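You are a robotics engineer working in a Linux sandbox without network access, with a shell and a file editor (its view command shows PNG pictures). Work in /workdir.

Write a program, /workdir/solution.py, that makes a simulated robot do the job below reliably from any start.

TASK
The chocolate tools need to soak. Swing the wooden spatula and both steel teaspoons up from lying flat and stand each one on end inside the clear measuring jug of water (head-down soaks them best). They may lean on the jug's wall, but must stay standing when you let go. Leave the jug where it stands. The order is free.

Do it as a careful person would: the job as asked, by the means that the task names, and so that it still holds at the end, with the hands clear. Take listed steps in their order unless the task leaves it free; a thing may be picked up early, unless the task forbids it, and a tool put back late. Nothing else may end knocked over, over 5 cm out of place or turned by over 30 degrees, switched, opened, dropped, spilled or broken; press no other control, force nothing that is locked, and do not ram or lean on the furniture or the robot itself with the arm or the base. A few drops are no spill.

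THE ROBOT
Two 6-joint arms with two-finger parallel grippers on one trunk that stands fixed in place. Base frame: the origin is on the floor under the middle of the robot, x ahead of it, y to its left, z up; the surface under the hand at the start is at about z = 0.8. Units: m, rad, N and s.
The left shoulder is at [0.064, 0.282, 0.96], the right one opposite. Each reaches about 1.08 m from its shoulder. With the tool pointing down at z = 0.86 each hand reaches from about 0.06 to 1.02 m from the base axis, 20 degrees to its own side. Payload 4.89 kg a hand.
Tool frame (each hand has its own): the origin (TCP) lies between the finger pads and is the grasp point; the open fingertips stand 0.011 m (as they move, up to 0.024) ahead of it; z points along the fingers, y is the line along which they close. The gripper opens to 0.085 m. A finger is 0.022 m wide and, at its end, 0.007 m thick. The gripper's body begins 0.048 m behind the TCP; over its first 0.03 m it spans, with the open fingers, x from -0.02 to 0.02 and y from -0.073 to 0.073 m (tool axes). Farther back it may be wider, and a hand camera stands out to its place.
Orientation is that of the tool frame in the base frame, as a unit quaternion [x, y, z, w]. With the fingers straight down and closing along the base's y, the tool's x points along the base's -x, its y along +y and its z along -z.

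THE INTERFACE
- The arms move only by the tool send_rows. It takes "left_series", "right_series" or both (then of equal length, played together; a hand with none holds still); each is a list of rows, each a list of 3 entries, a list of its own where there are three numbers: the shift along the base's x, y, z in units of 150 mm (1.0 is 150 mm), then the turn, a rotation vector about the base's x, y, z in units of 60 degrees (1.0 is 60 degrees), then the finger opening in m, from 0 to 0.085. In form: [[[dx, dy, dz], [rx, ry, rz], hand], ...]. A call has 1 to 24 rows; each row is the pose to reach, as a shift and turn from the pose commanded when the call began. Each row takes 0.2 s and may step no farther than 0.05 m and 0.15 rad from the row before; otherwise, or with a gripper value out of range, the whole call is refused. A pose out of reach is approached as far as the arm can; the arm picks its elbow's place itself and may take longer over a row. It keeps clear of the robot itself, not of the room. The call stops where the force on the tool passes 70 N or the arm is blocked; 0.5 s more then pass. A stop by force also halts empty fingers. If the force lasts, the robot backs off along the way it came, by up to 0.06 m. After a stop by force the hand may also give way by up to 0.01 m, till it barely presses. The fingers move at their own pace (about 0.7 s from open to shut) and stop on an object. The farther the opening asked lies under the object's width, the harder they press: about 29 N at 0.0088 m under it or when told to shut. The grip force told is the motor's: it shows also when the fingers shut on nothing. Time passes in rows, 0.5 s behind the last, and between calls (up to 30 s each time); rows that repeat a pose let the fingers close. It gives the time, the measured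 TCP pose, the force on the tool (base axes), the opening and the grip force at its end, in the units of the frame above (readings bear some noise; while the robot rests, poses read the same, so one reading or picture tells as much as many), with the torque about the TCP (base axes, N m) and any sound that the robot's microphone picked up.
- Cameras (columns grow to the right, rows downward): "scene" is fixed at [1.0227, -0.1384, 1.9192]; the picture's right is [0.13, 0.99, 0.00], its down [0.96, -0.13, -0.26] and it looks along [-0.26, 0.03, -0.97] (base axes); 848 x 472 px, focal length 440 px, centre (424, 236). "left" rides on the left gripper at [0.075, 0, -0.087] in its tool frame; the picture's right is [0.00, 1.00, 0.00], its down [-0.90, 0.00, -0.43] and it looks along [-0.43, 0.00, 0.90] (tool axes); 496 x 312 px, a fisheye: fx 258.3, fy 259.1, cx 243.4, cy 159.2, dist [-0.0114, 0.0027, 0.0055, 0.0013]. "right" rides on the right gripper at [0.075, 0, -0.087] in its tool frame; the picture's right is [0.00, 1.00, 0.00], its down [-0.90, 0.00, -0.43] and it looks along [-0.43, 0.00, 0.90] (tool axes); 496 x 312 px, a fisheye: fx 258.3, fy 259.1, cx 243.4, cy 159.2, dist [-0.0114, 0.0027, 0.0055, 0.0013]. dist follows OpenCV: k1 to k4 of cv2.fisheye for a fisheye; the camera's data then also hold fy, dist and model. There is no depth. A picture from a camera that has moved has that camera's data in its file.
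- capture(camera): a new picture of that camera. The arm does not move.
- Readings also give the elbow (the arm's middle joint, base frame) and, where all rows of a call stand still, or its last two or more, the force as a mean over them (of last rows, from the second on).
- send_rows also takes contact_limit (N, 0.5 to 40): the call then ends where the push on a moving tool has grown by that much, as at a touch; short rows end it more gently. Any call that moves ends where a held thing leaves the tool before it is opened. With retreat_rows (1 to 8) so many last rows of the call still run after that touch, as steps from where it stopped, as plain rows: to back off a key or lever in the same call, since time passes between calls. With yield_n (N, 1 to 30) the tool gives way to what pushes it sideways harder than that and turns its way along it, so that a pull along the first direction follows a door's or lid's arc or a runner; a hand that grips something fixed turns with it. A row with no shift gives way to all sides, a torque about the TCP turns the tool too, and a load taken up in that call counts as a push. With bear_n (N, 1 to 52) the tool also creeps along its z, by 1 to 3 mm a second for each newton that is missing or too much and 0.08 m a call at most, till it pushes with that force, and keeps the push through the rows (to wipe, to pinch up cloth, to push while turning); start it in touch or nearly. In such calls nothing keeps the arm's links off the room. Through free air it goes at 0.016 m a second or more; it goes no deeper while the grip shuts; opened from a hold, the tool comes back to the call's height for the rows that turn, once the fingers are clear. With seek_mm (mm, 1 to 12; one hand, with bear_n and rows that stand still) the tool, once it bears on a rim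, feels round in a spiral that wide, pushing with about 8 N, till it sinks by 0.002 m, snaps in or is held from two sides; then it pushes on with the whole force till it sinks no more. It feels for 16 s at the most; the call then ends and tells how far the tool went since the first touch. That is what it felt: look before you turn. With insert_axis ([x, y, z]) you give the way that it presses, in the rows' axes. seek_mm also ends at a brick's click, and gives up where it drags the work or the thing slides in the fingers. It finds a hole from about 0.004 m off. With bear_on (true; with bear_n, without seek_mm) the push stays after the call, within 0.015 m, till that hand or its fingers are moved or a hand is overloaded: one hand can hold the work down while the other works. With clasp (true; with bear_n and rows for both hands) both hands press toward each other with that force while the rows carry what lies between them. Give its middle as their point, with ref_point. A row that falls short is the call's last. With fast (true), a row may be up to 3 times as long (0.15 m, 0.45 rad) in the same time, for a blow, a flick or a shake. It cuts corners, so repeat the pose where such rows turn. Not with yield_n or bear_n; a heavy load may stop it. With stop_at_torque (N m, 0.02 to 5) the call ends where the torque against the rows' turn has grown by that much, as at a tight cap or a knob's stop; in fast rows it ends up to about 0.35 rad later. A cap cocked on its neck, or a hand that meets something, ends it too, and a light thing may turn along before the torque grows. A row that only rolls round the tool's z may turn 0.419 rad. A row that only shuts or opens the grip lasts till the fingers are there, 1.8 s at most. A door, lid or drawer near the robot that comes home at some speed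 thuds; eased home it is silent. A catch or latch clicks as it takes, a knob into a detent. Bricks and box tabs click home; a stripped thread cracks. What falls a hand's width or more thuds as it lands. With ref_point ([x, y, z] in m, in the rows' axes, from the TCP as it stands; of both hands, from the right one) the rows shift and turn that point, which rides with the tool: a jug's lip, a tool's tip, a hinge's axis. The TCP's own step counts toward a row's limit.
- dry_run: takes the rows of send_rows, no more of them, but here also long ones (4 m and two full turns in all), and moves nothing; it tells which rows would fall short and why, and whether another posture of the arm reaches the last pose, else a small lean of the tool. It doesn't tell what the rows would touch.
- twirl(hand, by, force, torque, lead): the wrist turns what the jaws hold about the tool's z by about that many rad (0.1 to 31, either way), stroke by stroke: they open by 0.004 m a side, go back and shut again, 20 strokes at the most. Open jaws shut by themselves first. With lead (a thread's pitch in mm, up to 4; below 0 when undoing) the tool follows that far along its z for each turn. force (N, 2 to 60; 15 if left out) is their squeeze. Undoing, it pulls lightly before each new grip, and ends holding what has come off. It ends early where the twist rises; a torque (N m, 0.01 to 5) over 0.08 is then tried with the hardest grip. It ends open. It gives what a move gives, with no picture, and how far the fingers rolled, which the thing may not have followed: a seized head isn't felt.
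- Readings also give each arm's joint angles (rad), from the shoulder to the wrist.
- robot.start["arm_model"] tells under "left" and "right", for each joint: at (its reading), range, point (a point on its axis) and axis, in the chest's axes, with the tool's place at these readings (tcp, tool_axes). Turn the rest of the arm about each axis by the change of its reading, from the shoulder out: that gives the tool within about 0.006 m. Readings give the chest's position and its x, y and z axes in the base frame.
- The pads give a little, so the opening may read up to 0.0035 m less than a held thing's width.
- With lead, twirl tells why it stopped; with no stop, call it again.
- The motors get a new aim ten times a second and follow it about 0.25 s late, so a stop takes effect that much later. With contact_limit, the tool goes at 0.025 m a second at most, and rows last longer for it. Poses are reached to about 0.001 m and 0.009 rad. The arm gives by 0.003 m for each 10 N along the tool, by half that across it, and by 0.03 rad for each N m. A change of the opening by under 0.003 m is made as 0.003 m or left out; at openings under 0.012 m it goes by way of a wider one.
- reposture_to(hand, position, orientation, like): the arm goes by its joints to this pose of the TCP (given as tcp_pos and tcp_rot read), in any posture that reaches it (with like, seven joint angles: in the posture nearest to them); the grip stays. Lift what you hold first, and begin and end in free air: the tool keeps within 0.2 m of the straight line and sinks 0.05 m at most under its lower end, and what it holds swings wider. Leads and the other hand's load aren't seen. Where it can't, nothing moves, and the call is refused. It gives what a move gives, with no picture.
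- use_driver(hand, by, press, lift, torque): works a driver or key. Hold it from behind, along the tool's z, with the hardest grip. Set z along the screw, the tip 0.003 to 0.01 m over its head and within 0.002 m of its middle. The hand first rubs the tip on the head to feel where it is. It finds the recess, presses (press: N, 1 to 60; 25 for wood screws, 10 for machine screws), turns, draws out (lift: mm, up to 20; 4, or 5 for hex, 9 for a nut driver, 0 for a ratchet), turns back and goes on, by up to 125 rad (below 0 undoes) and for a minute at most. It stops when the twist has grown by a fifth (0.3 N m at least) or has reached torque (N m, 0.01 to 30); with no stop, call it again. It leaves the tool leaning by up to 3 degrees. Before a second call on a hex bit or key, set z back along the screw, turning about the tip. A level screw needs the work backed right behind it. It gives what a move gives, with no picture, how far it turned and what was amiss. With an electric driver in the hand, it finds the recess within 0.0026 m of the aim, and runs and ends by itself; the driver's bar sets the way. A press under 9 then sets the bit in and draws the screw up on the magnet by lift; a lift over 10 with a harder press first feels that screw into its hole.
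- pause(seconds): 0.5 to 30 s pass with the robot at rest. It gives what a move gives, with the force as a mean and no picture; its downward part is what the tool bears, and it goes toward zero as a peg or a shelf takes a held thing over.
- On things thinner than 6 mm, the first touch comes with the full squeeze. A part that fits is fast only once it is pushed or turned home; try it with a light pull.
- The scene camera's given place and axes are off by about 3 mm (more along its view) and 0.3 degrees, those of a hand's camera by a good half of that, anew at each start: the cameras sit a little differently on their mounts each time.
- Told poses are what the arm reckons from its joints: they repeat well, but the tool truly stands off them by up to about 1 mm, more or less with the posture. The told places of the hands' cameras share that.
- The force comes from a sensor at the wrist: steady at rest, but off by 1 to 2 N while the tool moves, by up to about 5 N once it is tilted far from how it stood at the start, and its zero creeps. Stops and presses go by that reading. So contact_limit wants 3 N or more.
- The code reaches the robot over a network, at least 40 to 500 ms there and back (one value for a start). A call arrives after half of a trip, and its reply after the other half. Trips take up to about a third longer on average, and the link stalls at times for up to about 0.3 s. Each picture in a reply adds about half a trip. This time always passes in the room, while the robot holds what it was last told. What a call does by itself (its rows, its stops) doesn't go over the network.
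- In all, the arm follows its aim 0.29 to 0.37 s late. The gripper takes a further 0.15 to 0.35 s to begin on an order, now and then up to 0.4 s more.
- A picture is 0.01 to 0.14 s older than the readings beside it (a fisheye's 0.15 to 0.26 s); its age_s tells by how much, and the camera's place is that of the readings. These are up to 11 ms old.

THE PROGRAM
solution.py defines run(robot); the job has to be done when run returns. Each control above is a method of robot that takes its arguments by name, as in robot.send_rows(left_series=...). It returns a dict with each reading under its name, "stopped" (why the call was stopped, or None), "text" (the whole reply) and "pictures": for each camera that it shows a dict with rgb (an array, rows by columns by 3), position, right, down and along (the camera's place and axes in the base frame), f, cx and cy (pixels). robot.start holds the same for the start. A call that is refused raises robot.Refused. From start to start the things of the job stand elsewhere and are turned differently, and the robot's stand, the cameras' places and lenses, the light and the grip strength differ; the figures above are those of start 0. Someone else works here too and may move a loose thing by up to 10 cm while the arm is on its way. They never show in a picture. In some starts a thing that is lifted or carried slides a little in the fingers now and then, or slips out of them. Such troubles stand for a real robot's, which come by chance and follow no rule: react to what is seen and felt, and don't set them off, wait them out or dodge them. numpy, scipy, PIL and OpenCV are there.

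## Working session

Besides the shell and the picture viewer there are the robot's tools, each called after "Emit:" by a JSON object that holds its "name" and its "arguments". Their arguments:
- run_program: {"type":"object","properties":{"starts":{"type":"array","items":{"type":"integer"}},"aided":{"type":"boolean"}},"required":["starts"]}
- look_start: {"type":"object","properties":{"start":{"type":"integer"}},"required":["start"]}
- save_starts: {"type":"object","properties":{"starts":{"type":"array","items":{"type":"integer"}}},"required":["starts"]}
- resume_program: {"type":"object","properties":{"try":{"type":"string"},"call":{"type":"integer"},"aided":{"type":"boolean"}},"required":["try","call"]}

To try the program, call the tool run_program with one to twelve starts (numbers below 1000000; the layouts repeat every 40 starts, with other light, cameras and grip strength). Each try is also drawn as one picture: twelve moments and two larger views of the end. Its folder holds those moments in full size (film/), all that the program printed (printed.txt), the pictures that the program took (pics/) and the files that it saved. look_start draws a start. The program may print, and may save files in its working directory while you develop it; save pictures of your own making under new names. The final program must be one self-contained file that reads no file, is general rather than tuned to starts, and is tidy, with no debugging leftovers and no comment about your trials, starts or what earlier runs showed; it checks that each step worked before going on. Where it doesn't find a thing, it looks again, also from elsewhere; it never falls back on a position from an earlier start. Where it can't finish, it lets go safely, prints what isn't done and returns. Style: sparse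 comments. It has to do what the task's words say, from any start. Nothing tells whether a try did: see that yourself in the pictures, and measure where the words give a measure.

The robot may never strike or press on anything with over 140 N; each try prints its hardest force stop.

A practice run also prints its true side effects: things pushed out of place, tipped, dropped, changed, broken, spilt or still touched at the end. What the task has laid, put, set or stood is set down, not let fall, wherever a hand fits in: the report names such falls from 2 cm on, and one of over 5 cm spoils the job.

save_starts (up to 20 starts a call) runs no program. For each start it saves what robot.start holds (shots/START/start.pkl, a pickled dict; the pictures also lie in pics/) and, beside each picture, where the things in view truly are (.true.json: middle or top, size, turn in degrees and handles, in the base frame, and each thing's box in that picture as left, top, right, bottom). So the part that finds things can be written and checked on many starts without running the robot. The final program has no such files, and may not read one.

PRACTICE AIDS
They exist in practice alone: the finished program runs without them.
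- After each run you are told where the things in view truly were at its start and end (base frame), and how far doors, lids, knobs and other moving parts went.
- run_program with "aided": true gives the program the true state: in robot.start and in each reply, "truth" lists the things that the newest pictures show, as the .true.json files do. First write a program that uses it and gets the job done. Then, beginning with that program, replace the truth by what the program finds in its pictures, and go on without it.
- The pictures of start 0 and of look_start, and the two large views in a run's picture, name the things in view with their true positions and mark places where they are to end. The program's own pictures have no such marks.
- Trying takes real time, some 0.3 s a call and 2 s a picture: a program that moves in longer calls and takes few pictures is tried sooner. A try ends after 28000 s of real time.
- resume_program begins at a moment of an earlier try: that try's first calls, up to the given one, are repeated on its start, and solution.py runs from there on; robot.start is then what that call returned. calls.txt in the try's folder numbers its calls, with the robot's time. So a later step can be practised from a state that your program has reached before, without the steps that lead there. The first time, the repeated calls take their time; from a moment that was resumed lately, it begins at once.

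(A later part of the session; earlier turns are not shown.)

View /workdir/dev/z.png

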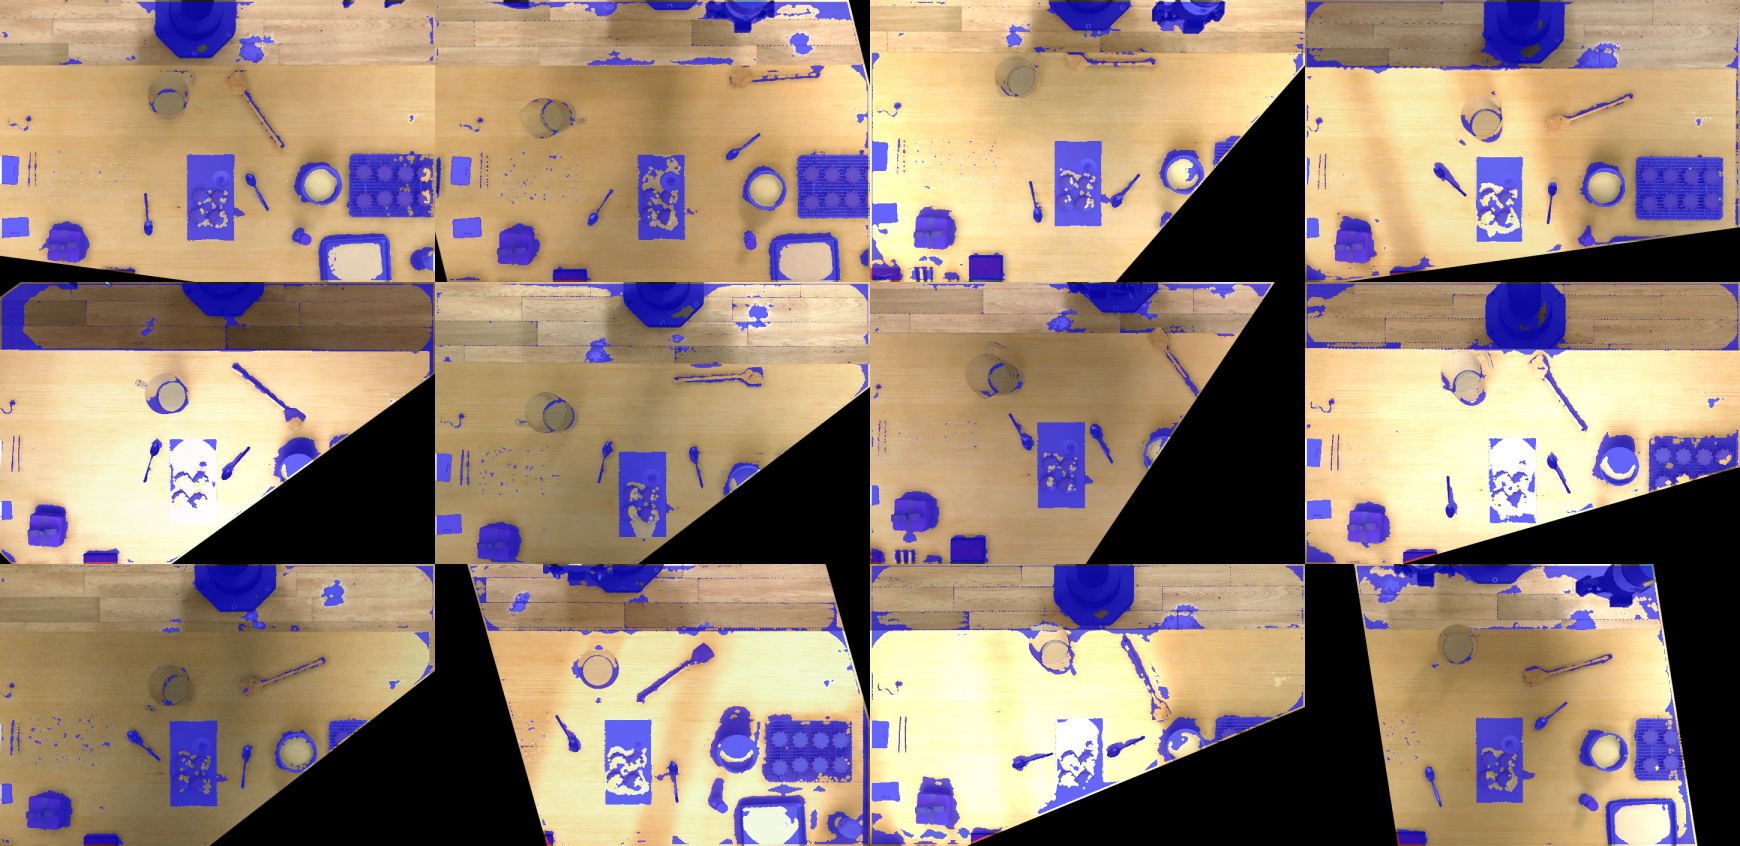

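```bash
cd /workdir/dev; wc -l src/*.py; cat src/a_head.py src/b_see.py
```

```text
  111 src/a_head.py
  209 src/b_see.py
  165 src/c_arm.py
  236 src/d_plan.py
  721 total
"""Stand the wooden spatula and both teaspoons head-down in the measuring jug.

Each tool is pinched by its handle with the hand leaning toward the head, swung upright and
lowered until it touches the jug's floor. A tool that cannot be pinched that way where it
lies is first laid on a bare spot nearer the robot.
"""
from dataclasses import dataclass
from itertools import product

import cv2
import numpy as np
from scipy import ndimage
from scipy.spatial import distance
from scipy.spatial.transform import Rotation

UP = np.array([0.0, 0.0, 1.0])
TABLE = 0.8

JUG_FLOOR, JUG_WATER, JUG_RIM = TABLE + 0.007, TABLE + 0.05, TABLE + 0.145
BASE_RADIUS, WATER_RADIUS, RIM_RADIUS = 0.047, 0.049, 0.0595


def heading(angle):
    angle = np.asarray(angle, float)
    return np.stack([np.cos(angle), np.sin(angle), np.zeros_like(angle)], -1)


def wrap(angle):
    return (angle + np.pi) % (2 * np.pi) - np.pi


def grid(*axes):
    return np.array(list(product(*axes)), float)


def span(half, step):
    return np.arange(-round(half / step), round(half / step) + 1) * step


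def level_axes(yaw):
    along = heading(yaw)
    return np.stack([along, np.cross(UP, along), np.broadcast_to(UP, along.shape)], -1)


def carried(position, axes, points):
    """Points of a moving frame, for any number of its poses."""
    return np.asarray(position)[..., None, :] + points @ np.swapaxes(axes, -1, -2)


class Shape:
    """A flat-lying tool: half width and height along its axis, with the head toward +x."""

    def __init__(self, name, colour, trust, profile, parts):
        self.name, self.colour, self.trust, self.parts = name, colour, trust, parts
        self.stations, self.widths, self.heights = np.array(profile).T / 1000
        self.end = self.stations[-1]
        self.tip = np.array([self.end, 0, self.heights[-1]])
        along = np.linspace(-self.end, self.end, round(2 * self.end / 0.01) + 1)
        self.points = np.array([[u, side * self.width(u), self.height(u)] for u in along for side in (-1, 1)])

    def width(self, u):
        return np.interp(u, self.stations, self.widths)

    def height(self, u):
        return np.interp(u, self.stations, self.heights)

    def outline(self, start=-1, stop=1):
        """Evenly spaced points round the tool's edge, the edge's direction at each, and points just outside."""
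        side = np.column_stack([self.stations, self.widths])
        corners = np.vstack([side, side[::-1] * [1, -1], side[:1]])
        way = np.concatenate([[0], np.cumsum(np.linalg.norm(np.diff(corners, axis=0), axis=1))])
        marks = np.linspace(0, way[-1], 160, endpoint=False)
        u, v = (np.interp(marks, way, c) for c in corners.T)
        angles = np.arctan2(np.roll(v, -1) - np.roll(v, 1), np.roll(u, -1) - np.roll(u, 1))
        keep = (u >= start) & (u < stop)
        points = np.column_stack([u, v, self.height(u)])[keep]
        return points, angles[keep], points + 0.016 * heading(angles[keep] + np.pi / 2)

    def patch(self, start, stop, blur):
        """Points on and around a stretch of the tool, and how far the tool covers each."""
        reach = self.width(np.linspace(start, stop, 20)).max() + 0.008
        u, v = grid(np.linspace(start, stop, 28), np.linspace(-reach, reach, 19)).T
        inside = np.minimum(self.width(u) - np.abs(v), self.end - np.abs(u))
        return np.column_stack([u, v, self.height(u)]), np.clip(0.5 + inside / blur, 0, 1)


SPOON = Shape("teaspoon", "steel", 0.6,
              [(-70, 2, 2), (-66, 4.5, 2), (-55, 4.6, 1), (-45, 4.4, 2), (-30, 3.7, 4.5), (-10, 2.7, 9),
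               (10, 2, 12), (22, 2.3, 13), (27, 8, 12), (35, 13, 11), (45, 14.5, 11), (57, 12.5, 11),
               (66, 7, 11), (70, 1, 11)],
              [(-0.088, -0.035), (-0.035, 0.02), (0.018, 0.08)])
SPATULA = Shape("spatula", "red", 0.25,
                [(-148.5, 2, 7), (-143, 6.5, 7), (-135, 7.5, 7), (-125, 6.5, 7), (-115, 5, 6), (70, 5, 6),
                 (78, 7, 6), (100, 26, 6), (110, 28, 6), (143, 26, 6), (148.5, 15, 6)],
                [(-0.162, -0.06), (-0.06, 0.07), (0.07, 0.162)])


@dataclass
class Lying:
    shape: Shape
    position: np.ndarray
    yaw: float
    score: float = 1.0


@dataclass
class Jug:
    position: np.ndarray
    yaw: float
    score: float = 1.0


# ---------------------------------------------------------------- seeing

def project(picture, points):
    """Pixel coordinates of base-frame points."""
    d = (points - picture["position"]) @ np.array([picture["right"], picture["down"], picture["along"]]).T
    if picture.get("model") == "fisheye":
        off = np.hypot(d[..., 0], d[..., 1]) + 1e-9
        angle = np.arctan2(off, d[..., 2])
        scale = angle * np.polyval([*picture["dist"][::-1], 1], angle ** 2) / off
    else:
        scale = 1 / np.maximum(d[..., 2], 1e-3)
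    return np.stack([picture["cx"] - 0.5 + picture["f"] * scale * d[..., 0],
                     picture["cy"] - 0.5 + picture.get("fy", picture["f"]) * scale * d[..., 1]], -1)


def pixels(image, uv, outside=0):
    uv = uv.astype(np.float32)
    return cv2.remap(image, uv[..., 0], uv[..., 1], cv2.INTER_LINEAR, borderValue=outside)


def correlation(values, model, shrink=0.01):
    """Row-wise correlation with a model over the values that are not NaN, shrunk where few are."""
    seen = np.isfinite(values)
    count = np.maximum(seen.sum(-1, keepdims=True), 1)
    a = np.where(seen, values - np.nansum(values, -1, keepdims=True) / count, 0)
    b = seen * (model - (seen * model).sum(-1, keepdims=True) / count)
    spread = np.sqrt(((a * a).sum(-1) + shrink * count[..., 0]) * ((b * b).sum(-1) + 1e-6))
    return (a * b).sum(-1) / spread * np.minimum(1, 1.3 * seen.mean(-1))


def climb(score, start, steps, rounds):
    """Pattern search with shrinking steps."""
    best, steps = np.array(start, float), np.array(steps, float)
    pattern = grid(*[(-1, -0.5, 0, 0.5, 1)] * len(best))
    for _ in range(rounds):
        trials = best + pattern * steps
        values = score(trials)
        best, steps = trials[values.argmax()], steps * 0.6
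    return best, values.max()


def channels(rgb):
    """Lightness, yellowness and redness."""
    r, g, b = np.moveaxis(np.log(rgb.astype(np.float32) + 8), -1, 0)
    return np.array([(r + g + b) / 3, (r + g) / 2 - b, r - g - 0.25 * (g - b)])


class TopView:
    """A picture laid flat on the table, with maps of its edges and of how it differs from bare wood."""

    def __init__(self, picture, low, high, cell, hidden=None):
        self.camera, self.low, self.cell = np.array(picture["position"]), np.array(low[:2], float), cell
        x, y = np.meshgrid(np.arange(low[0], high[0], cell), np.arange(low[1], high[1], cell), indexing="ij")
        self.places = np.stack([x, y, np.full_like(x, TABLE)], -1)
        self.pixel = max(cell, np.linalg.norm(self.places.mean((0, 1)) - self.camera) / picture["f"])
        uv = project(picture, self.places)
        shown = np.ones(picture["rgb"].shape[:2], np.float32) if hidden is None else np.float32(~hidden)
        self.seen = ndimage.binary_erosion(pixels(shown, uv) > 0.99, iterations=3)
        self.rgb = pixels(picture["rgb"], uv)
        self.colour = channels(self.rgb)
        wood = channels(self.background(0.11))
        self.light, self.yellow, self.red = self.colour - wood
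        steel = np.maximum(-self.yellow / np.maximum(wood[1], 0.12), -1.1 * self.light - 0.15)
        self.maps = {"steel": self.masked(np.clip(steel, 0, 0.9)), "red": self.masked(np.clip(12 * self.red, -0.6, 1.2))}
        self.edges = self.edge_field()
        self.busy = np.float32(np.clip(3 * np.maximum(np.abs(self.yellow), 0.4 * np.abs(self.light)) - 0.2, 0, 1) * self.seen)

    def masked(self, values):
        return np.where(self.seen, values, np.nan).astype(np.float32)

    def smooth(self, values, size):
        return cv2.GaussianBlur(np.nan_to_num(values), (0, 0), size / self.cell)

    def background(self, size):
        step = max(1, round(size / self.cell / 30))
        small = self.rgb[::step, ::step].copy()
        seen = self.seen[::step, ::step]
        if seen.any():
            small[~seen] = np.median(small[seen], 0)
        return cv2.resize(cv2.medianBlur(small, round(size / self.cell / step) | 1), self.rgb.shape[1::-1])

    def edge_field(self):
        """Cosine and sine of twice the edge direction, faded where there is only grain."""
        gx, gy = np.gradient([weight * self.smooth(c, 0.5 * self.pixel)
                              for weight, c in zip((1, 1, 2), self.colour)], axis=(1, 2))
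        xx, yy, xy = (self.smooth((a * b).sum(0), 0.6 * self.pixel) for a, b in ((gx, gx), (gy, gy), (gx, gy)))
        grain = np.percentile((xx + yy)[self.seen], 25) if self.seen.any() else 1.0
        return np.array([yy - xx, -2 * xy]) / (xx + yy + 5 * grain + 1e-12) * self.seen

    def on_table(self, points):
        """Where the camera sees these points against the table."""
        ray = points - self.camera
        return self.camera[:2] + ray[..., :2] * (TABLE - self.camera[2]) / np.minimum(ray[..., 2:], -1e-3)

    def at(self, values, points, outside=np.nan):
        cells = ((self.on_table(points) - self.low) / self.cell)[..., ::-1]
        return pixels(values, cells.reshape(-1, cells.shape[-2], 2), outside).reshape(cells.shape[:-1])

    def edge_match(self, points, angles):
        cos, sin = (self.at(field.astype(np.float32), points, 0) for field in self.edges)
        return (cos * np.cos(2 * angles) + sin * np.sin(2 * angles)).mean(-1)

    def outline_search(self, points, angles, beside, yaws, count):
        """The best poses (x, y, yaw) of an outline anywhere in the view."""
        level, step = points[:, 2].mean(), round(0.004 / self.cell)
        scale = (self.camera[2] - TABLE) / (self.camera[2] - TABLE - level)
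        fields = [self.smooth(field, 0.002)[::step, ::step].astype(np.float32) for field in self.edges]
        weights = np.concatenate([1.5 - np.cos(angles) ** 8, 0.7 * (np.cos(angles) ** 8 - 1.5)])
        points, angles = np.vstack([points, beside]), np.tile(angles, 2)
        half = int(np.linalg.norm(points[:, :2], axis=1).max() * scale / (step * self.cell)) + 2
        best, best_yaw = np.full(fields[0].shape, -np.inf), np.zeros(fields[0].shape)
        for yaw in yaws:
            cells = np.rint((points @ level_axes(yaw).T)[:, :2] * scale / (step * self.cell)).astype(int) + half
            score = 0
            for field, wave in zip(fields, (np.cos, np.sin)):
                kernel = np.zeros((2 * half + 1, 2 * half + 1), np.float32)
                np.add.at(kernel, tuple(cells.T), wave(2 * (angles + yaw)) * weights)
                score = score + cv2.filter2D(field, -1, kernel, borderType=cv2.BORDER_CONSTANT)
            best_yaw[score > best] = yaw
            best = np.maximum(best, score)
        top = best == ndimage.maximum_filter(best, 7)
        order = np.argsort(-best[top])[:count]
        places = self.camera[:2] + (self.places[::step, ::step][top][order, :2] - self.camera[:2]) / scale
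        return np.column_stack([places, best_yaw[top][order]])

    def tool_score(self, shape):
        parts = [(shape.outline(*part), shape.patch(*part, 1.7 * self.pixel)) for part in shape.parts]

        def score(poses):
            frames = np.column_stack([poses[:, :2], np.full(len(poses), TABLE)]), level_axes(poses[:, 2])
            each = np.array([
                (1 - shape.trust) * self.edge_match(carried(*frames, edge), angles + poses[:, 2:])
                + shape.trust * correlation(self.at(self.maps[shape.colour], carried(*frames, patch)), cover)
                - 0.4 * self.at(self.busy, carried(*frames, beside), 0.3).mean(-1)
                for (edge, angles, beside), (patch, cover) in parts])
            return 0.35 * each.mean(0) + 0.35 * each.min(0) + 0.3 * each[-1]
        return score

    def find_tools(self, shape, count=80):
        """Tools of one shape, the best match first."""
        score = self.tool_score(shape)
        poses = self.outline_search(*shape.outline(), np.arange(0, 2 * np.pi, 0.007 / shape.end), count)
        nudges = grid((0,), (-0.002, 0, 0.002), np.array([-0.0025, 0, 0.0025, np.pi * shape.end]) / shape.end)
        trials = np.array([pose + np.column_stack([nudges[:, 1:2] * heading(pose[2] + np.pi / 2)[:2], nudges[:, 2]])
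                           for pose in poses])
        values = np.array([score(trial) for trial in trials])
        found = []
        for i in np.argsort(-values.max(1))[:8]:
            pose = trials[i, values[i].argmax()]
            pose, value = climb(score, pose, (0.005, 0.005, 0.004 / shape.end), 5)
            found.append(Lying(shape, np.array([*pose[:2], TABLE]), wrap(pose[2]), value))
        found.sort(key=lambda tool: -tool.score)
        return [tool for i, tool in enumerate(found)
                if all(np.linalg.norm(tool.position - other.position) > 0.02 for other in found[:i])]

    def find_jug(self, count=40):
        """Places where the water's edge and the rim both show, greyer inside than out; the best first."""
        angles = np.linspace(0, 2 * np.pi, 90, endpoint=False)
        ring, along = heading(angles), angles + np.pi / 2
        width = max(0.0015, self.pixel)
        grey = self.masked(self.smooth(-self.colour[1] - 0.5 * self.colour[0], width / 2))

        def circle(places, radius, level, full):
            centre = np.column_stack([places, np.full(len(places), level)])[:, None]
            step = self.at(grey, centre + ring * (radius - width)) - self.at(grey, centre + ring * (radius + width))
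            return (np.nan_to_num(np.tanh(step / full)).mean(1) + self.edge_match(centre + ring * radius, along)) / 2

        def score(places):
            water, rim = circle(places, WATER_RADIUS, JUG_WATER, 0.1), circle(places, RIM_RADIUS, JUG_RIM, 0.05)
            return 0.4 * water + 0.2 * rim + 0.4 * np.minimum(water, rim)

        water = ring * WATER_RADIUS + (JUG_WATER - TABLE) * UP
        places = self.outline_search(water, along, water - 0.025 * ring, [0], count)[:, :2]
        found = []
        for place in places[np.argsort(-score(places))[:6]]:
            place, value = climb(score, place, (0.006, 0.006), 5)
            found.append(Jug(np.array([*place, TABLE]), 0.0, value))
        found.sort(key=lambda jug: -jug.score)
        for jug in found[:1]:
            jug.yaw = self.handle_side(jug.position)
        return found

    def handle_side(self, position):
        """The direction in which the jug's handle shows as a bar with two edges."""
        yaws = np.radians(np.arange(0, 360, 3))
        bar = np.array([[r, 0, 0.132] for r in np.arange(0.066, 0.094, 0.002)])
        strip = [carried(position, level_axes(yaws), bar + [0, v, 0]) for v in (-0.015, -0.009, 0, 0.009, 0.015)]
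        grey = self.masked(self.smooth(-self.colour[1], 0.0025))
        left, middle, right = (self.at(grey, points) for points in strip[::2])
        paler = np.nan_to_num(np.tanh((2 * middle - left - right - 0.7 * np.abs(left - right)) / 0.15)).mean(1)
        edges = np.minimum(*(self.edge_match(points, yaws[:, None]) for points in strip[1::2]))
        return yaws[(paler + edges).argmax()]

    def front_edge(self, before):
        """The table's near edge: the clearest long step from floor to wood in front of a given x."""
        step = np.diff(self.smooth(self.colour[0] + 2 * self.colour[1], 0.003), axis=0)
        step = np.sort(np.where(self.seen[1:] & self.seen[:-1], np.abs(step), 0), axis=1)
        strength = step[:, step.shape[1] // 2:step.shape[1] * 3 // 4].mean(1)
        x = self.places[1:, 0, 0]
        return x[np.where(x < before - 0.04, strength, -1).argmax()]

    def clutter(self):
        """Places that are not bare wood."""
        light, yellow, red = self.colour - channels(self.background(0.3))
        odd = ((np.abs(self.yellow) > 0.13) | (np.abs(self.light) > 0.22) | (np.abs(self.red) > 0.08)
               | (yellow < -0.2) | (light < -0.5))
        return ndimage.binary_closing(odd & self.seen, iterations=2)
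```

```bash
cd /workdir/dev; cat src/c_arm.py src/d_plan.py
```

```text
# ---------------------------------------------------------------- the arms

UPPER_ARM, FOREARM, WRIST_OFFSET, WRIST_LINK, TOOL_LENGTH = 0.425, 0.392, 0.134, 0.1, 0.2422
PAD_HALF = 0.011
WIDE = 0.085


class Interrupted(Exception):
    """A step did not go as planned."""


def dot(a, b):
    return (a * b).sum(-1)


def tool_axes(yaw, tilt):
    """Fingers down with the camera toward yaw, then leaning toward yaw by tilt."""
    yaw, tilt = np.broadcast_arrays(yaw, tilt)
    sin, cos = np.sin(tilt)[..., None], np.cos(tilt)[..., None]
    x, z = cos * heading(yaw) + sin * UP, sin * heading(yaw) - cos * UP
    return np.stack([x, np.cross(z, x), z], -1)


def fingertip(opening):
    """How far the fingertips stand ahead of the TCP."""
    return np.sqrt(0.0575 ** 2 - (opening / 2 - 0.0057) ** 2) - 0.033


def hand_points(opening, step=0.012):
    """Points along the outer edges of the fingers, their links and the camera, in tool axes."""
    gap, tip = opening / 2, fingertip(opening)
    edges = [[(x, gap + 0.0075, tip), (x, gap + 0.012, tip - 0.008), (x, gap + 0.013, tip - 0.037)]
             for x in (-PAD_HALF, PAD_HALF)]
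    edges += [[(x, gap + 0.028, tip - 0.044), (x, 0.063 + gap / 4, -0.068), (x, 0.042, -0.095)]
              for x in (-0.0135, 0.0135)]
    edges += [[(x, gap + 0.012, tip - 0.04), (x, 0.02, -0.08)] for x in (-0.0195, 0.0195)]
    edges += [[(-0.056, 0.018, -0.083), (-0.056, 0.018, -0.12)],
              [(0.062, 0.016, -0.095), (0.087, 0.016, -0.082), (0.103, 0.016, -0.105)]]
    points = np.vstack([np.linspace(a, b, int(np.linalg.norm(np.subtract(a, b)) / step) + 2)
                        for edge in edges for a, b in zip(edge, edge[1:])])
    points = np.unique(points.round(5), axis=0)
    return np.vstack([points, points * [1, -1, 1]])


class Arm:
    LINK_RADIUS = 0.042

    def __init__(self, robot, side, readings):
        self.robot, self.side, self.readings = robot, side, readings
        model = robot.start["arm_model"][side]
        self.sign = 1 if side == "left" else -1
        self.base = np.add(robot.start["chest position"], model["point"][0])
        self.limits = np.delete(model["range"], 2, axis=0)
        self.opening = WIDE
        self.home = self.solve(self.base + 0.46 * heading(self.sign * 0.2) + 0.22 * UP,
                               tool_axes(np.pi + self.sign * 0.5, 0.0))

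    @property
    def position(self):
        return np.array(self.readings[self.side + "_tcp_pos"])

    @property
    def axes(self):
        return Rotation.from_quat(self.readings[self.side + "_tcp_rot"]).as_matrix()

    @property
    def gap(self):
        return self.readings[self.side + "_finger_gap"]

    @property
    def joints(self):
        joints = self.solve(self.position, self.axes)
        return joints if np.isfinite(joints).all() else np.delete(self.readings[self.side + "_joint angles"], 2)

    def solve(self, position, axes):
        """Joint angles in the elbow-up posture; NaN out of reach."""
        x, z = axes[..., 0], axes[..., 2]
        wrist = position - TOOL_LENGTH * z - self.base
        with np.errstate(invalid="ignore", divide="ignore"):
            pan = (np.arctan2(wrist[..., 1], wrist[..., 0])
                   + self.sign * np.arcsin(WRIST_OFFSET / np.hypot(wrist[..., 0], wrist[..., 1])))
            out, across = heading(pan), heading(pan + np.pi / 2)
            link = np.cross(z, across)
            link = link / np.linalg.norm(link, axis=-1, keepdims=True)
            far, high = dot(wrist - WRIST_LINK * link, out), (wrist - WRIST_LINK * link)[..., 2]
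            elbow = np.arccos((far ** 2 + high ** 2 - UPPER_ARM ** 2 - FOREARM ** 2) / (2 * UPPER_ARM * FOREARM))
            shoulder = np.arctan2(far, high) - np.arctan2(FOREARM * np.sin(elbow), UPPER_ARM + FOREARM * np.cos(elbow))
            return np.stack([-self.sign * pan, shoulder, elbow,
                             shoulder + elbow + np.arctan2(link[..., 2], dot(link, out)),
                             np.arccos(-self.sign * dot(z, across)),
                             self.sign * np.arctan2(dot(np.cross(link, x), z), -dot(link, x))], -1)

    def posture(self, joints):
        """The TCP's position and axes, and points along the links from the elbow to the palm."""
        pan, shoulder, elbow, pitch, yaw, roll = np.moveaxis(joints[..., None], -2, 0)
        out, across = heading(-self.sign * pan[..., 0]), heading(np.pi / 2 - self.sign * pan[..., 0])
        bend = self.base + UPPER_ARM * (np.sin(shoulder) * out + np.cos(shoulder) * UP)
        first = bend + FOREARM * (np.sin(shoulder + elbow) * out + np.cos(shoulder + elbow) * UP)
        second = first - self.sign * WRIST_OFFSET * across
        link = np.cos(pitch - shoulder - elbow) * out + np.sin(pitch - shoulder - elbow) * UP
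        third = second + WRIST_LINK * link
        z = np.sin(yaw) * np.cross(across, link) - self.sign * np.cos(yaw) * across
        x = self.sign * np.sin(roll) * np.cross(z, link) - np.cos(roll) * link
        stretches = ((bend, first, 15), (first + self.sign * 0.015 * across, second, 6),
                     (second - 0.02 * link, third, 5), (third - 0.02 * z, third + 0.125 * z, 6))
        links = np.concatenate([np.linspace(a, b, n, axis=-2) for a, b, n in stretches], -2)
        return third + TOOL_LENGTH * z, np.stack([x, np.cross(z, x), z], -1), links

    def strain(self, joints):
        """A cost that grows toward joint limits and singular postures; infinite past them."""
        room = np.minimum(joints - self.limits[:, 0], self.limits[:, 1] - joints).min(-1)
        elbow, wrist = joints[..., 2], np.sin(joints[..., 4])
        fits = (room > 0.03) & (elbow > 0.16) & (elbow < 2.4) & (wrist > 0.3) & (joints[..., 3] > 0.6)
        cost = (2 * np.maximum(0, 0.15 - room) + 2 * np.maximum(0, 0.55 - elbow) + np.maximum(0, 0.6 - wrist))
        return np.where(fits, cost, np.inf)

    def send(self, positions, axes, opening=None, **options):
        """Play poses as rows; gives the reason of a stop, or None."""
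        self.opening = self.opening if opening is None else opening
        for first in range(0, len(positions), 20):
            shifts = (np.array(positions[first:first + 20]) - self.position) / 0.15
            turns = Rotation.from_matrix(np.array(axes[first:first + 20]) @ self.axes.T).as_rotvec() / (np.pi / 3)
            rows = [[shift.tolist(), turn.tolist(), float(self.opening)] for shift, turn in zip(shifts, turns)]
            self.readings.update(self.robot.send_rows(**{self.side + "_series": rows}, **options))
            if self.readings["stopped"]:
                return self.readings["stopped"]
        return None

    def arrive(self, stop, position):
        if stop or np.linalg.norm(self.position - position) > 0.01:
            raise Interrupted(f"the {self.side} hand did not arrive ({stop or 'out of reach'})")

    def line(self, position, axes=None, opening=None, step=0.03, **options):
        start, turned = self.position, self.axes
        turn = np.zeros(3) if axes is None else Rotation.from_matrix(axes @ turned.T).as_rotvec()
        count = int(max(np.linalg.norm(position - start) / step, np.linalg.norm(turn) / 0.1)) + 1
        shares = np.arange(1, count + 1)[:, None] / count
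        return self.send(start + shares * (position - start), Rotation.from_rotvec(shares * turn).as_matrix() @ turned,
                         opening, **options)

    def move(self, position, axes=None, opening=None, step=0.03):
        self.arrive(self.line(position, axes, opening, step), position)

    def feel(self, position, axes=None, force=4):
        """Move slowly toward a pose; gives whether something was touched on the way."""
        stop = self.line(position, axes, step=0.02, contact_limit=force)
        if stop and "force on the tool changed" not in stop:
            raise Interrupted(f"the {self.side} hand was stopped ({stop})")
        return bool(stop)

    def grip(self, opening):
        self.send([self.position], [self.axes], opening)

    def follow(self, path, opening=None):
        """Go along a dense path of joint angles, easing in and out."""
        positions, axes, _ = self.posture(path)
        turns = Rotation.from_matrix(axes[1:] @ np.swapaxes(axes[:-1], 1, 2)).magnitude()
        way = np.cumsum([0, *np.maximum(np.linalg.norm(np.diff(positions, axis=0), axis=1) / 0.04, turns / 0.115)])
        paces = np.ones(int(way[-1]) + 2)
        paces[[0, -1]] = 0.5
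        marks = np.cumsum(paces) * way[-1] / paces.sum()
        positions, axes, _ = self.posture(np.column_stack([np.interp(marks, way, joint) for joint in path.T]))
        self.arrive(self.send(positions, axes, opening), positions[-1])


# ---------------------------------------------------------------- planning

CLUTTER_TOP = TABLE + 0.065
HOVER = {SPOON: 0.11, SPATULA: 0.14}


@dataclass
class Grip:
    """The TCP's pose in the frame of a lying tool, with the lowest fingertip edge on the table at a station."""
    shape: Shape
    station: float
    tilt: float
    reverse: bool = False
    cost: float = 0.0

    def __post_init__(self):
        self.axes = tool_axes(np.pi * self.reverse, self.tilt)
        self.edge = np.array([-PAD_HALF * np.sign(self.tilt), 0, fingertip(0.01)])
        self.position = np.array([self.station, 0, 0]) - self.axes @ self.edge

    def held(self):
        return (self.shape.points - self.position) @ self.axes

    def pose(self, position, axes, skew=0.0):
        """The TCP's pose for a pose of the tool, turned by skew about the pinch."""
        turned = axes @ level_axes(skew) @ self.axes
        return position + self.station * axes[..., 0] - turned @ self.edge, turned

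    def opening(self, skew):
        """The opening that lets both fingers pass the tool."""
        position, axes = self.pose(np.zeros(3), np.eye(3), skew)
        x, y, z = ((self.shape.points - position) @ axes).T
        between = (np.abs(x) < PAD_HALF + 0.006) & (z < self.edge[2] + 0.006) & (z > -0.03)
        return max(0.03, 2 * np.abs(y[between]).max() + 0.016)


def final_grips(shape):
    """Grips from which a tool can be stood in the jug: the hand leans toward the head."""
    if shape is SPOON:
        return [Grip(shape, -0.03, np.radians(tilt), cost=abs(tilt - 47) / 60) for tilt in (35, 40, 45, 50, 55)]
    return [Grip(shape, -0.04, np.radians(tilt), cost=abs(tilt - 40) / 60) for tilt in (20, 30, 40, 50)]


def moving_grips(shape):
    """Grips near the balance point, good for laying a tool down elsewhere."""
    stations = (0.003, -0.012, -0.03) if shape is SPOON else (0.03, -0.02, -0.08)
    grips = []
    for station, tilt, reverse in product(stations, (-40, -30, -20, 0, 20, 30, 40, 50, 58), (False, True)):
        head_side = (tilt > 0) != reverse
        if shape is SPOON and station > 0 and (tilt == 0 or head_side and abs(tilt) < 35):
            station -= 0.006
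        grips.append(Grip(shape, station, np.radians(tilt), reverse, abs(tilt) / 150 + 6 * abs(station - stations[0])))
    return grips


@dataclass
class Pick:
    arm: Arm
    grip: Grip
    skew: float
    cost: float


@dataclass
class Stand:
    """A pose of the TCP that stands the held tool on the jug's floor, leaning toward a side."""
    side: float
    position: np.ndarray
    axes: np.ndarray
    cost: float


class Room:
    """What the arms have to keep clear of, and the choices that follow from it."""

    def __init__(self, view, jug, tools, taken_sides):
        self.view, self.jug, self.taken_sides = view, jug, taken_sides
        self.front = view.front_edge(jug.position[0])
        clutter = view.clutter() & (view.places[..., 0] > self.front + 0.01)
        flat = np.zeros_like(clutter)
        for tool in tools:
            x, y, _ = np.moveaxis((view.places - tool.position) @ level_axes(tool.yaw), -1, 0)
            flat |= (np.abs(x) < tool.shape.end + 0.015) & (np.abs(y) < tool.shape.width(x) + 0.016)
        self.to_clutter = ndimage.distance_transform_edt(~clutter | flat) * view.cell
        self.to_anything = ndimage.distance_transform_edt(~(clutter | flat) & view.seen) * view.cell
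        self.tall_tools = np.empty((0, 3))

    def lookup(self, values, points):
        cells = np.nan_to_num((points[..., :2] - self.view.low) / self.view.cell).round().astype(int)
        return values[np.clip(cells[..., 0], 0, len(values) - 1), np.clip(cells[..., 1], 0, values.shape[1] - 1)]

    def jug_distance(self, points, hollow=False):
        x, y, z = np.moveaxis((points - self.jug.position) @ level_axes(self.jug.yaw), -1, 0)
        z = z + TABLE
        wall = np.interp(z, [TABLE, JUG_RIM], [BASE_RADIUS, RIM_RADIUS])
        out = np.hypot(x, y) - wall

        def apart(*gaps):
            return np.sqrt(sum(np.maximum(gap, 0) ** 2 for gap in gaps)) + np.minimum(np.max(gaps, 0), 0)

        body = apart(np.abs(out + 0.001) - 0.0015 if hollow else out, z - JUG_RIM)
        handle = apart(np.abs(x - 0.08) - 0.022, np.abs(y) - 0.013, z - JUG_RIM + 0.005)
        spout = apart(np.abs(x + 0.066) - 0.007, np.abs(y) - 0.02, np.abs(z - JUG_RIM + 0.015) - 0.015)
        return np.min([body, handle, spout], 0)

    def clearance(self, arm, joints, hand, hollow=False):
        """Least distance of the links and of the hand's points from the jug, and these points."""
        position, axes, links = arm.posture(joints)
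        points = carried(position, axes, hand)
        return (self.jug_distance(links).min(-1) - arm.LINK_RADIUS, self.jug_distance(points, hollow).min(-1),
                links - arm.LINK_RADIUS * UP, points)

    def reach_down(self, arm, grip, position, yaw, skew=0.0):
        """The cost of bringing the hand straight down onto a tool at each of these poses."""
        tcp, axes = grip.pose(position, level_axes(yaw), skew)
        joints = arm.solve(tcp + np.array([0, HOVER[grip.shape]])[:, None, None] * UP, axes[None])
        cost = arm.strain(joints).max(0) + grip.cost + 1.2 * skew ** 2 + 0.2 * abs(skew)
        fits = np.isfinite(cost)
        if not fits.any():
            return cost
        hand = hand_points(grip.opening(skew), 0.02)
        if (hand @ grip.axes[2] + grip.position[2])[hand[:, 2] < -0.03].min() < 0.012:
            return cost + np.inf
        to_links, to_hand, links, points = self.clearance(arm, joints[0, fits], hand)
        gap = np.minimum(to_links, to_hand)
        low = np.concatenate([links, points], 1)
        near = np.clip(1.5 - self.lookup(self.to_clutter, low) / 0.015, 0, 1)
        risk = (near * np.clip((CLUTTER_TOP - low[..., 2]) / 0.04, 0, 1)).max(1)
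        over_table = np.where(links[..., 0] > self.front - 0.04, links[..., 2], np.inf).min(1) - TABLE
        cost[fits] += np.where((gap > 0.008) & (over_table > 0.015), 25 * np.maximum(0, 0.03 - gap) + 0.8 * risk, np.inf)
        return cost

    def picks(self, arm, tool, grips, skews):
        found = []
        for grip, skew in product(grips, np.radians(skews)):
            cost = self.reach_down(arm, grip, tool.position[None], np.array([tool.yaw]), skew)[0]
            if np.isfinite(cost) and grip.opening(skew) < 0.07:
                found.append(Pick(arm, grip, skew, cost))
        return sorted(found, key=lambda pick: pick.cost)

    def stand(self, arm, grip):
        """The best way to stand a held tool in the jug, or None."""
        shape = grip.shape
        if shape is SPOON:
            leans, rolls, rest = (6, 11, 16), (-40, -20, 0, 20, 40), shape.points[:2].mean(0)
        else:
            leans, rolls, rest = (11,), range(-180, 180, 20), np.array([0.008, 0, 0.006])
        side, lean, roll = np.radians(grid(range(0, 360, 15), leans, rolls)).T
        turn = Rotation.from_euler("ZYX", np.column_stack([side + np.pi, np.pi / 2 - lean, roll])).as_matrix()
        origin = self.jug.position + 0.04 * heading(side) - turn @ rest
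        origin[:, 2] = JUG_FLOOR - (turn @ shape.tip)[:, 2]
        position, axes = origin + turn @ grip.position, turn @ grip.axes
        joints = arm.solve(np.array([position, self.above(position, turn)]), axes[None])
        cost = arm.strain(joints).max(0) + 0.8 * lean + (0.3 * np.abs(roll) if shape is SPOON else 0.1 * np.sin(roll) ** 2)
        for taken in self.taken_sides:
            cost += 0.8 * np.maximum(0, 2.0 - np.abs(wrap(side - taken))) ** 2
        fits = np.isfinite(cost)
        if not fits.any():
            return None
        to_links, to_hand, _, _ = self.clearance(arm, joints[0, fits], hand_points(0.018, 0.004), hollow=True)
        cost[fits] += np.where((to_links > 0.015) & (to_hand > 0.002), 80 * np.maximum(0, 0.012 - to_hand), np.inf)
        best = cost.argmin()
        return Stand(side[best], position[best], axes[best], cost[best]) if np.isfinite(cost[best]) else None

    @staticmethod
    def above(position, turn):
        """Where the TCP waits before it lowers the tool along the tool's own axis."""
        return position + (JUG_RIM - JUG_FLOOR + 0.03) * UP

    def spots(self, tool):
        """Poses on bare table, well behind its edge, with a cost for each."""
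        x, y, yaw = grid(np.arange(0.08, 0.3, 0.035) + self.front, span(0.6, 0.04), np.radians(range(0, 360, 20))).T
        position = np.column_stack([x, y, np.full_like(x, TABLE)])
        points = carried(position, level_axes(yaw), tool.shape.points)
        room = np.minimum(self.lookup(self.to_anything, points), self.jug_distance(points) - 0.04).min(1)
        inside = points[..., 0].min(1) - self.front
        cost = (15 * np.maximum(0, 0.04 - room) + 8 * np.maximum(0, 0.07 - inside)
                + 4 * np.maximum(0, x - self.front - 0.16) + 0.6 * np.linalg.norm(position - tool.position, axis=1))
        keep = (room > 0.015) & (inside > 0.03)
        return position[keep], yaw[keep], cost[keep]

    def plan(self, arms, tool, patience):
        """A pick and, unless it can go straight on to the jug, the pose at which to lay the tool down."""
        finals = []
        for arm, grip in product(arms, final_grips(tool.shape)):
            stand = self.stand(arm, grip)
            if stand:
                finals.append((arm, grip, stand.cost))
        options = [(pick.cost + extra, pick, None) for arm, grip, extra in finals
                   for pick in self.picks(arm, tool, [grip], (-20, -10, 0, 10, 20))[:1]]
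        if not options or min(option[0] for option in options) > min(final[2] for final in finals) + patience:
            options += self.relays(arms, tool, finals, patience)
        return min(options, key=lambda option: option[0], default=(np.inf, None, None))

    def relays(self, arms, tool, finals, patience):
        position, yaw, cost = self.spots(tool)
        if not finals or not len(cost):
            return []
        cost = cost + np.min([self.reach_down(arm, grip, position, yaw) + extra for arm, grip, extra in finals], 0)
        options = []
        for arm in arms:
            best = {}
            for pick in self.picks(arm, tool, moving_grips(tool.shape), range(-50, 51, 10)):
                best.setdefault(id(pick.grip), pick)
            for pick in list(best.values())[:8]:
                total = cost + pick.cost + 0.5 * self.reach_down(arm, pick.grip, position, yaw) + patience - 0.6
                i = total.argmin()
                if np.isfinite(total[i]):
                    options.append((total[i], pick, Lying(tool.shape, position[i], yaw[i])))
        return options

    def route(self, arm, goal, hand):
        """A path of joint angles to the goal, arched as far as it takes to pass over everything."""
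        start = arm.joints
        share = np.linspace(0, 1, 81)[:, None]
        routes = []
        for arch, ramp in product((0, 0.08, 0.16, 0.25, 0.4, 0.6), (0.35, 0.12)):
            rise = np.clip(np.minimum(share, 1 - share) / ramp, 0, 1)
            along = share if ramp > 0.2 else np.clip((share - 0.06) / 0.88, 0, 1)
            path = start + along * (goal - start) - arch * rise * (2 - rise) * [0, 1, 0, 1, 0, 0]
            to_links, to_hand, links, points = self.clearance(arm, path, hand)
            low = np.concatenate([links, points], 1)
            height = np.where(low[..., 0] > self.front - 0.05, low[..., 2], 2.0).min(1) - CLUTTER_TOP
            gaps = np.array([to_links, to_hand, height])
            if len(self.tall_tools):
                gaps[1] = np.minimum(gaps[1], distance.cdist(low.reshape(-1, 3), self.tall_tools).reshape(len(path), -1).min(1) - 0.05)
            wanted = np.minimum(0.022, np.minimum(gaps[:, :1] + 0.15 * share.T, gaps[:, -1:] + 0.15 * (1 - share.T)) - 0.002)
            routes.append(((gaps - wanted).min(), path))
            if routes[-1][0] >= 0:
                return path
        shortfall, path = max(routes, key=lambda route: route[0])
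        if shortfall < -0.012:
            raise Interrupted(f"no clear way for the {arm.side} arm")
        return path
```

```bash
cd /workdir/dev; cat lib.py data.py; echo ------; cat ../solution.py; ls . ../runs
```

```text
from data import *
import glob, types
for f in sorted(glob.glob('/workdir/dev/src/[a-y]_*.py')): exec(compile(open(f).read(),f,'exec'))
def truth_things(T):
    t=T['measuring jug']; jug=Jug(np.array([*jug_axis(t),TABLE]),np.radians(t['yaw']))
    return jug,[Lying(SPOON if 'spoon' in n else SPATULA,np.array([*T[n]['centre'][:2],TABLE]),np.radians(T[n]['yaw'])) for n in ('teaspoon','stirring spoon','wooden spatula')]
def offline(i):
    st=load(i); rob=types.SimpleNamespace(start=st); rd=dict(st); arms=[Arm(rob,s,rd) for s in('left','right')]
    v=TopView(st['pictures']['scene'],(.36,-.7),(1.3,.75),.002); jug,tools=truth_things(truth(i))
    return arms,v,jug,tools
import pickle, json, numpy as np, os
IDS=sorted(int(x) for x in os.listdir('/workdir/shots'))
def load(i): return pickle.load(open(f'/workdir/shots/{i}/start.pkl','rb'))
def truth(i):
    d={}
    for c in('left','right','scene'):
        for t in json.load(open(f'/workdir/shots/{i}/pics/000_{c}.true.json'))['things']: d[t['name']]=t
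    return d
def jug_axis(t):
    y=np.radians(t['yaw']); return np.array(t['centre'][:2])-.0143*np.array([np.cos(y),np.sin(y)])
------
import numpy as np, time, pickle
from scipy.spatial.transform import Rotation as Rot
UP=np.array([0,0,1.])
def tool_rot(yaw, tilt=0.0):
    u=np.array([np.cos(yaw),np.sin(yaw),0]); z=np.sin(tilt)*u-np.cos(tilt)*UP; x=np.cos(tilt)*u+np.sin(tilt)*UP
    return np.column_stack([x,np.cross(z,x),z])
def ik(side,p,R):
    s=1 if side=='left' else -1
    z=R[:,2]; w=p-0.2422*z-np.array([0.06,0.42*s,0.96])
    phi=np.arctan2(w[1],w[0])+s*np.arcsin(0.134/np.hypot(w[0],w[1]))
    er=np.array([np.cos(phi),np.sin(phi),0]); en=np.array([-np.sin(phi),np.cos(phi),0])
    l=np.cross(z,en); l/=np.linalg.norm(l)
    v=w-0.1*l; r,h=v@er,v[2]
    c=(r*r+h*h-.425**2-.392**2)/(2*.425*.392)
    q3=np.arccos(c); q1=np.arctan2(r,h)-np.arctan2(.392*np.sin(q3),.425+.392*c)
    q4=q1+q3+np.arctan2(l[2],l@er)
    q5=np.arccos(-s*(z@en))
    q6=-s*np.arctan2(np.cross(l,-R[:,0])@z,-l@R[:,0])
    return np.array([-s*phi,q1,0,q3,q4,q5,q6])
def fk_model(m,q,chest=np.array([0,0,.96])):
    R=np.eye(3); t=np.zeros(3)
    for a,p,d in zip(np.array(m['axis']),np.array(m['point']),np.array(q)-m['at']):
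        if not a.any(): continue
        r=Rot.from_rotvec(a/np.linalg.norm(a)*d).as_matrix()
        t=t+R@(p-r@p); R=R@r
    return R@m['tcp']+t+chest, R@np.array(m['tool_axes']).T
def run(robot):
    st={'r':robot.start}
    def pose(side): return np.array(st['r'][side+'_tcp_pos']),Rot.from_quat(st['r'][side+'_tcp_rot'])
    def send(side,poses,g,**kw):
        for i in range(0,len(poses),20):
            p0,R0=pose(side)
            rows=[[((p-p0)/.15).tolist(),((Rot.from_matrix(R)*R0.inv()).as_rotvec()/(np.pi/3)).tolist(),g] for p,R in poses[i:i+20]]
            r=st['r']=robot.send_rows(**{side+'_series':rows},**kw)
        print(side,r['time'],r[side+'_tcp_pos'],np.round(poses[-1][0],4),r[side+'_wrist_force'],r[side+'_finger_gap'],r[side+'_gripper_force'],r['stopped'])
    def jgo(side,p,R,g):
        q0=np.array(st['r'][side+'_joint angles']); q1=ik(side,np.array(p),R); print(q1.round(2))
        m=robot.start['arm_model'][side]
        n=int(max(np.abs(q1-q0)[[0,1,3]].sum()/.05,np.abs(q1-q0).sum()/.16,np.abs(q1-q0)[4:].sum()/.12))+2
        send(side,[fk_model(m,q0+(q1-q0)*k/n) for k in range(1,n)]+[(np.array(p),R)],g)
    def lin(side,p,g,step=.03,**kw):
        p0,R0=pose(side); n=int(np.linalg.norm(p-p0)/step)+1
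        send(side,[(p0+(p-p0)*k/n,R0.as_matrix()) for k in range(1,n+1)],g,**kw)
    def cap(c,name):
        r=robot.capture(camera=c); pickle.dump((r['pictures'][c],st['r']),open(name+'.pkl','wb'))
        print([t for t in r['truth'] if 'stirring' in t['name']])
    c=np.array([.835,.155,.8]); y=np.radians(-39); u=np.array([np.cos(y),np.sin(y),0])
    R=tool_rot(y,np.radians(45))
    corner=c-.05*u; p=corner-R@np.array([-.011,0,.024])
    jgo('right',[.55,-.5,1.15],tool_rot(np.pi),.085)
    jgo('left',p+.12*UP,R,.085); cap('left','a')
    lin('left',p+.04*UP,.03); lin('left',p+.015*UP,.03)
    lin('left',p-.005*UP,.03,contact_limit=4)
    p1=pose('left')[0]+.0005*UP
    lin('left',p1,.03)
    lin('left',p1,0.); cap('left','b')
    lin('left',p1+.08*UP,0.,step=.02); cap('left','c')
    jgo('left',[.72,.1,1.1],tool_rot(-.3,np.radians(45)),0.)
    jgo('right',[.7,-.2,1.12],tool_rot(np.radians(250),np.radians(-40)),.085)
    jgo('right',[.76,-.0,1.14],tool_rot(np.radians(250),np.radians(-60)),.085); cap('right','d')
    jgo('right',[.7,-.2,1.12],tool_rot(np.radians(250),np.radians(-40)),.085)
    jgo('right',[.55,-.5,1.15],tool_rot(np.pi),.085)
    h=np.radians(-40); e=np.array([np.cos(h),np.sin(h),0])
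    Rj=tool_rot(np.pi+h,np.radians(-35))
    foot=np.array([.70,-.144,.807])+.012*e
    pj=foot-Rj@R.T@(c+.07*u+.012*UP-p1)
    jgo('left',pj+.17*UP,Rj,0.); cap('left','f'); cap('scene','g')
    lin('left',pj+.02*UP,0.)
    lin('left',pj-.005*UP,0.,contact_limit=3); cap('scene','h')
    lin('left',pose('left')[0],.02); cap('scene','i')
    lin('left',pose('left')[0]+.1*UP-.05*e,.02)
    jgo('left',[.72,-.144,1.10],tool_rot(np.pi+h,-.4),.085); cap('left','j')
    robot.pause(seconds=10); cap('left','k')
.:
cam.py
data.py
evalsee.py
featview.py
kin.py
lib.py
m0.png
m12.png
m16.png
m4.png
m8.png
mont.py
o1
show.py
src
z.png
z2.png
zoom.py

../runs:
002_start0
003_start0
007_start4
```

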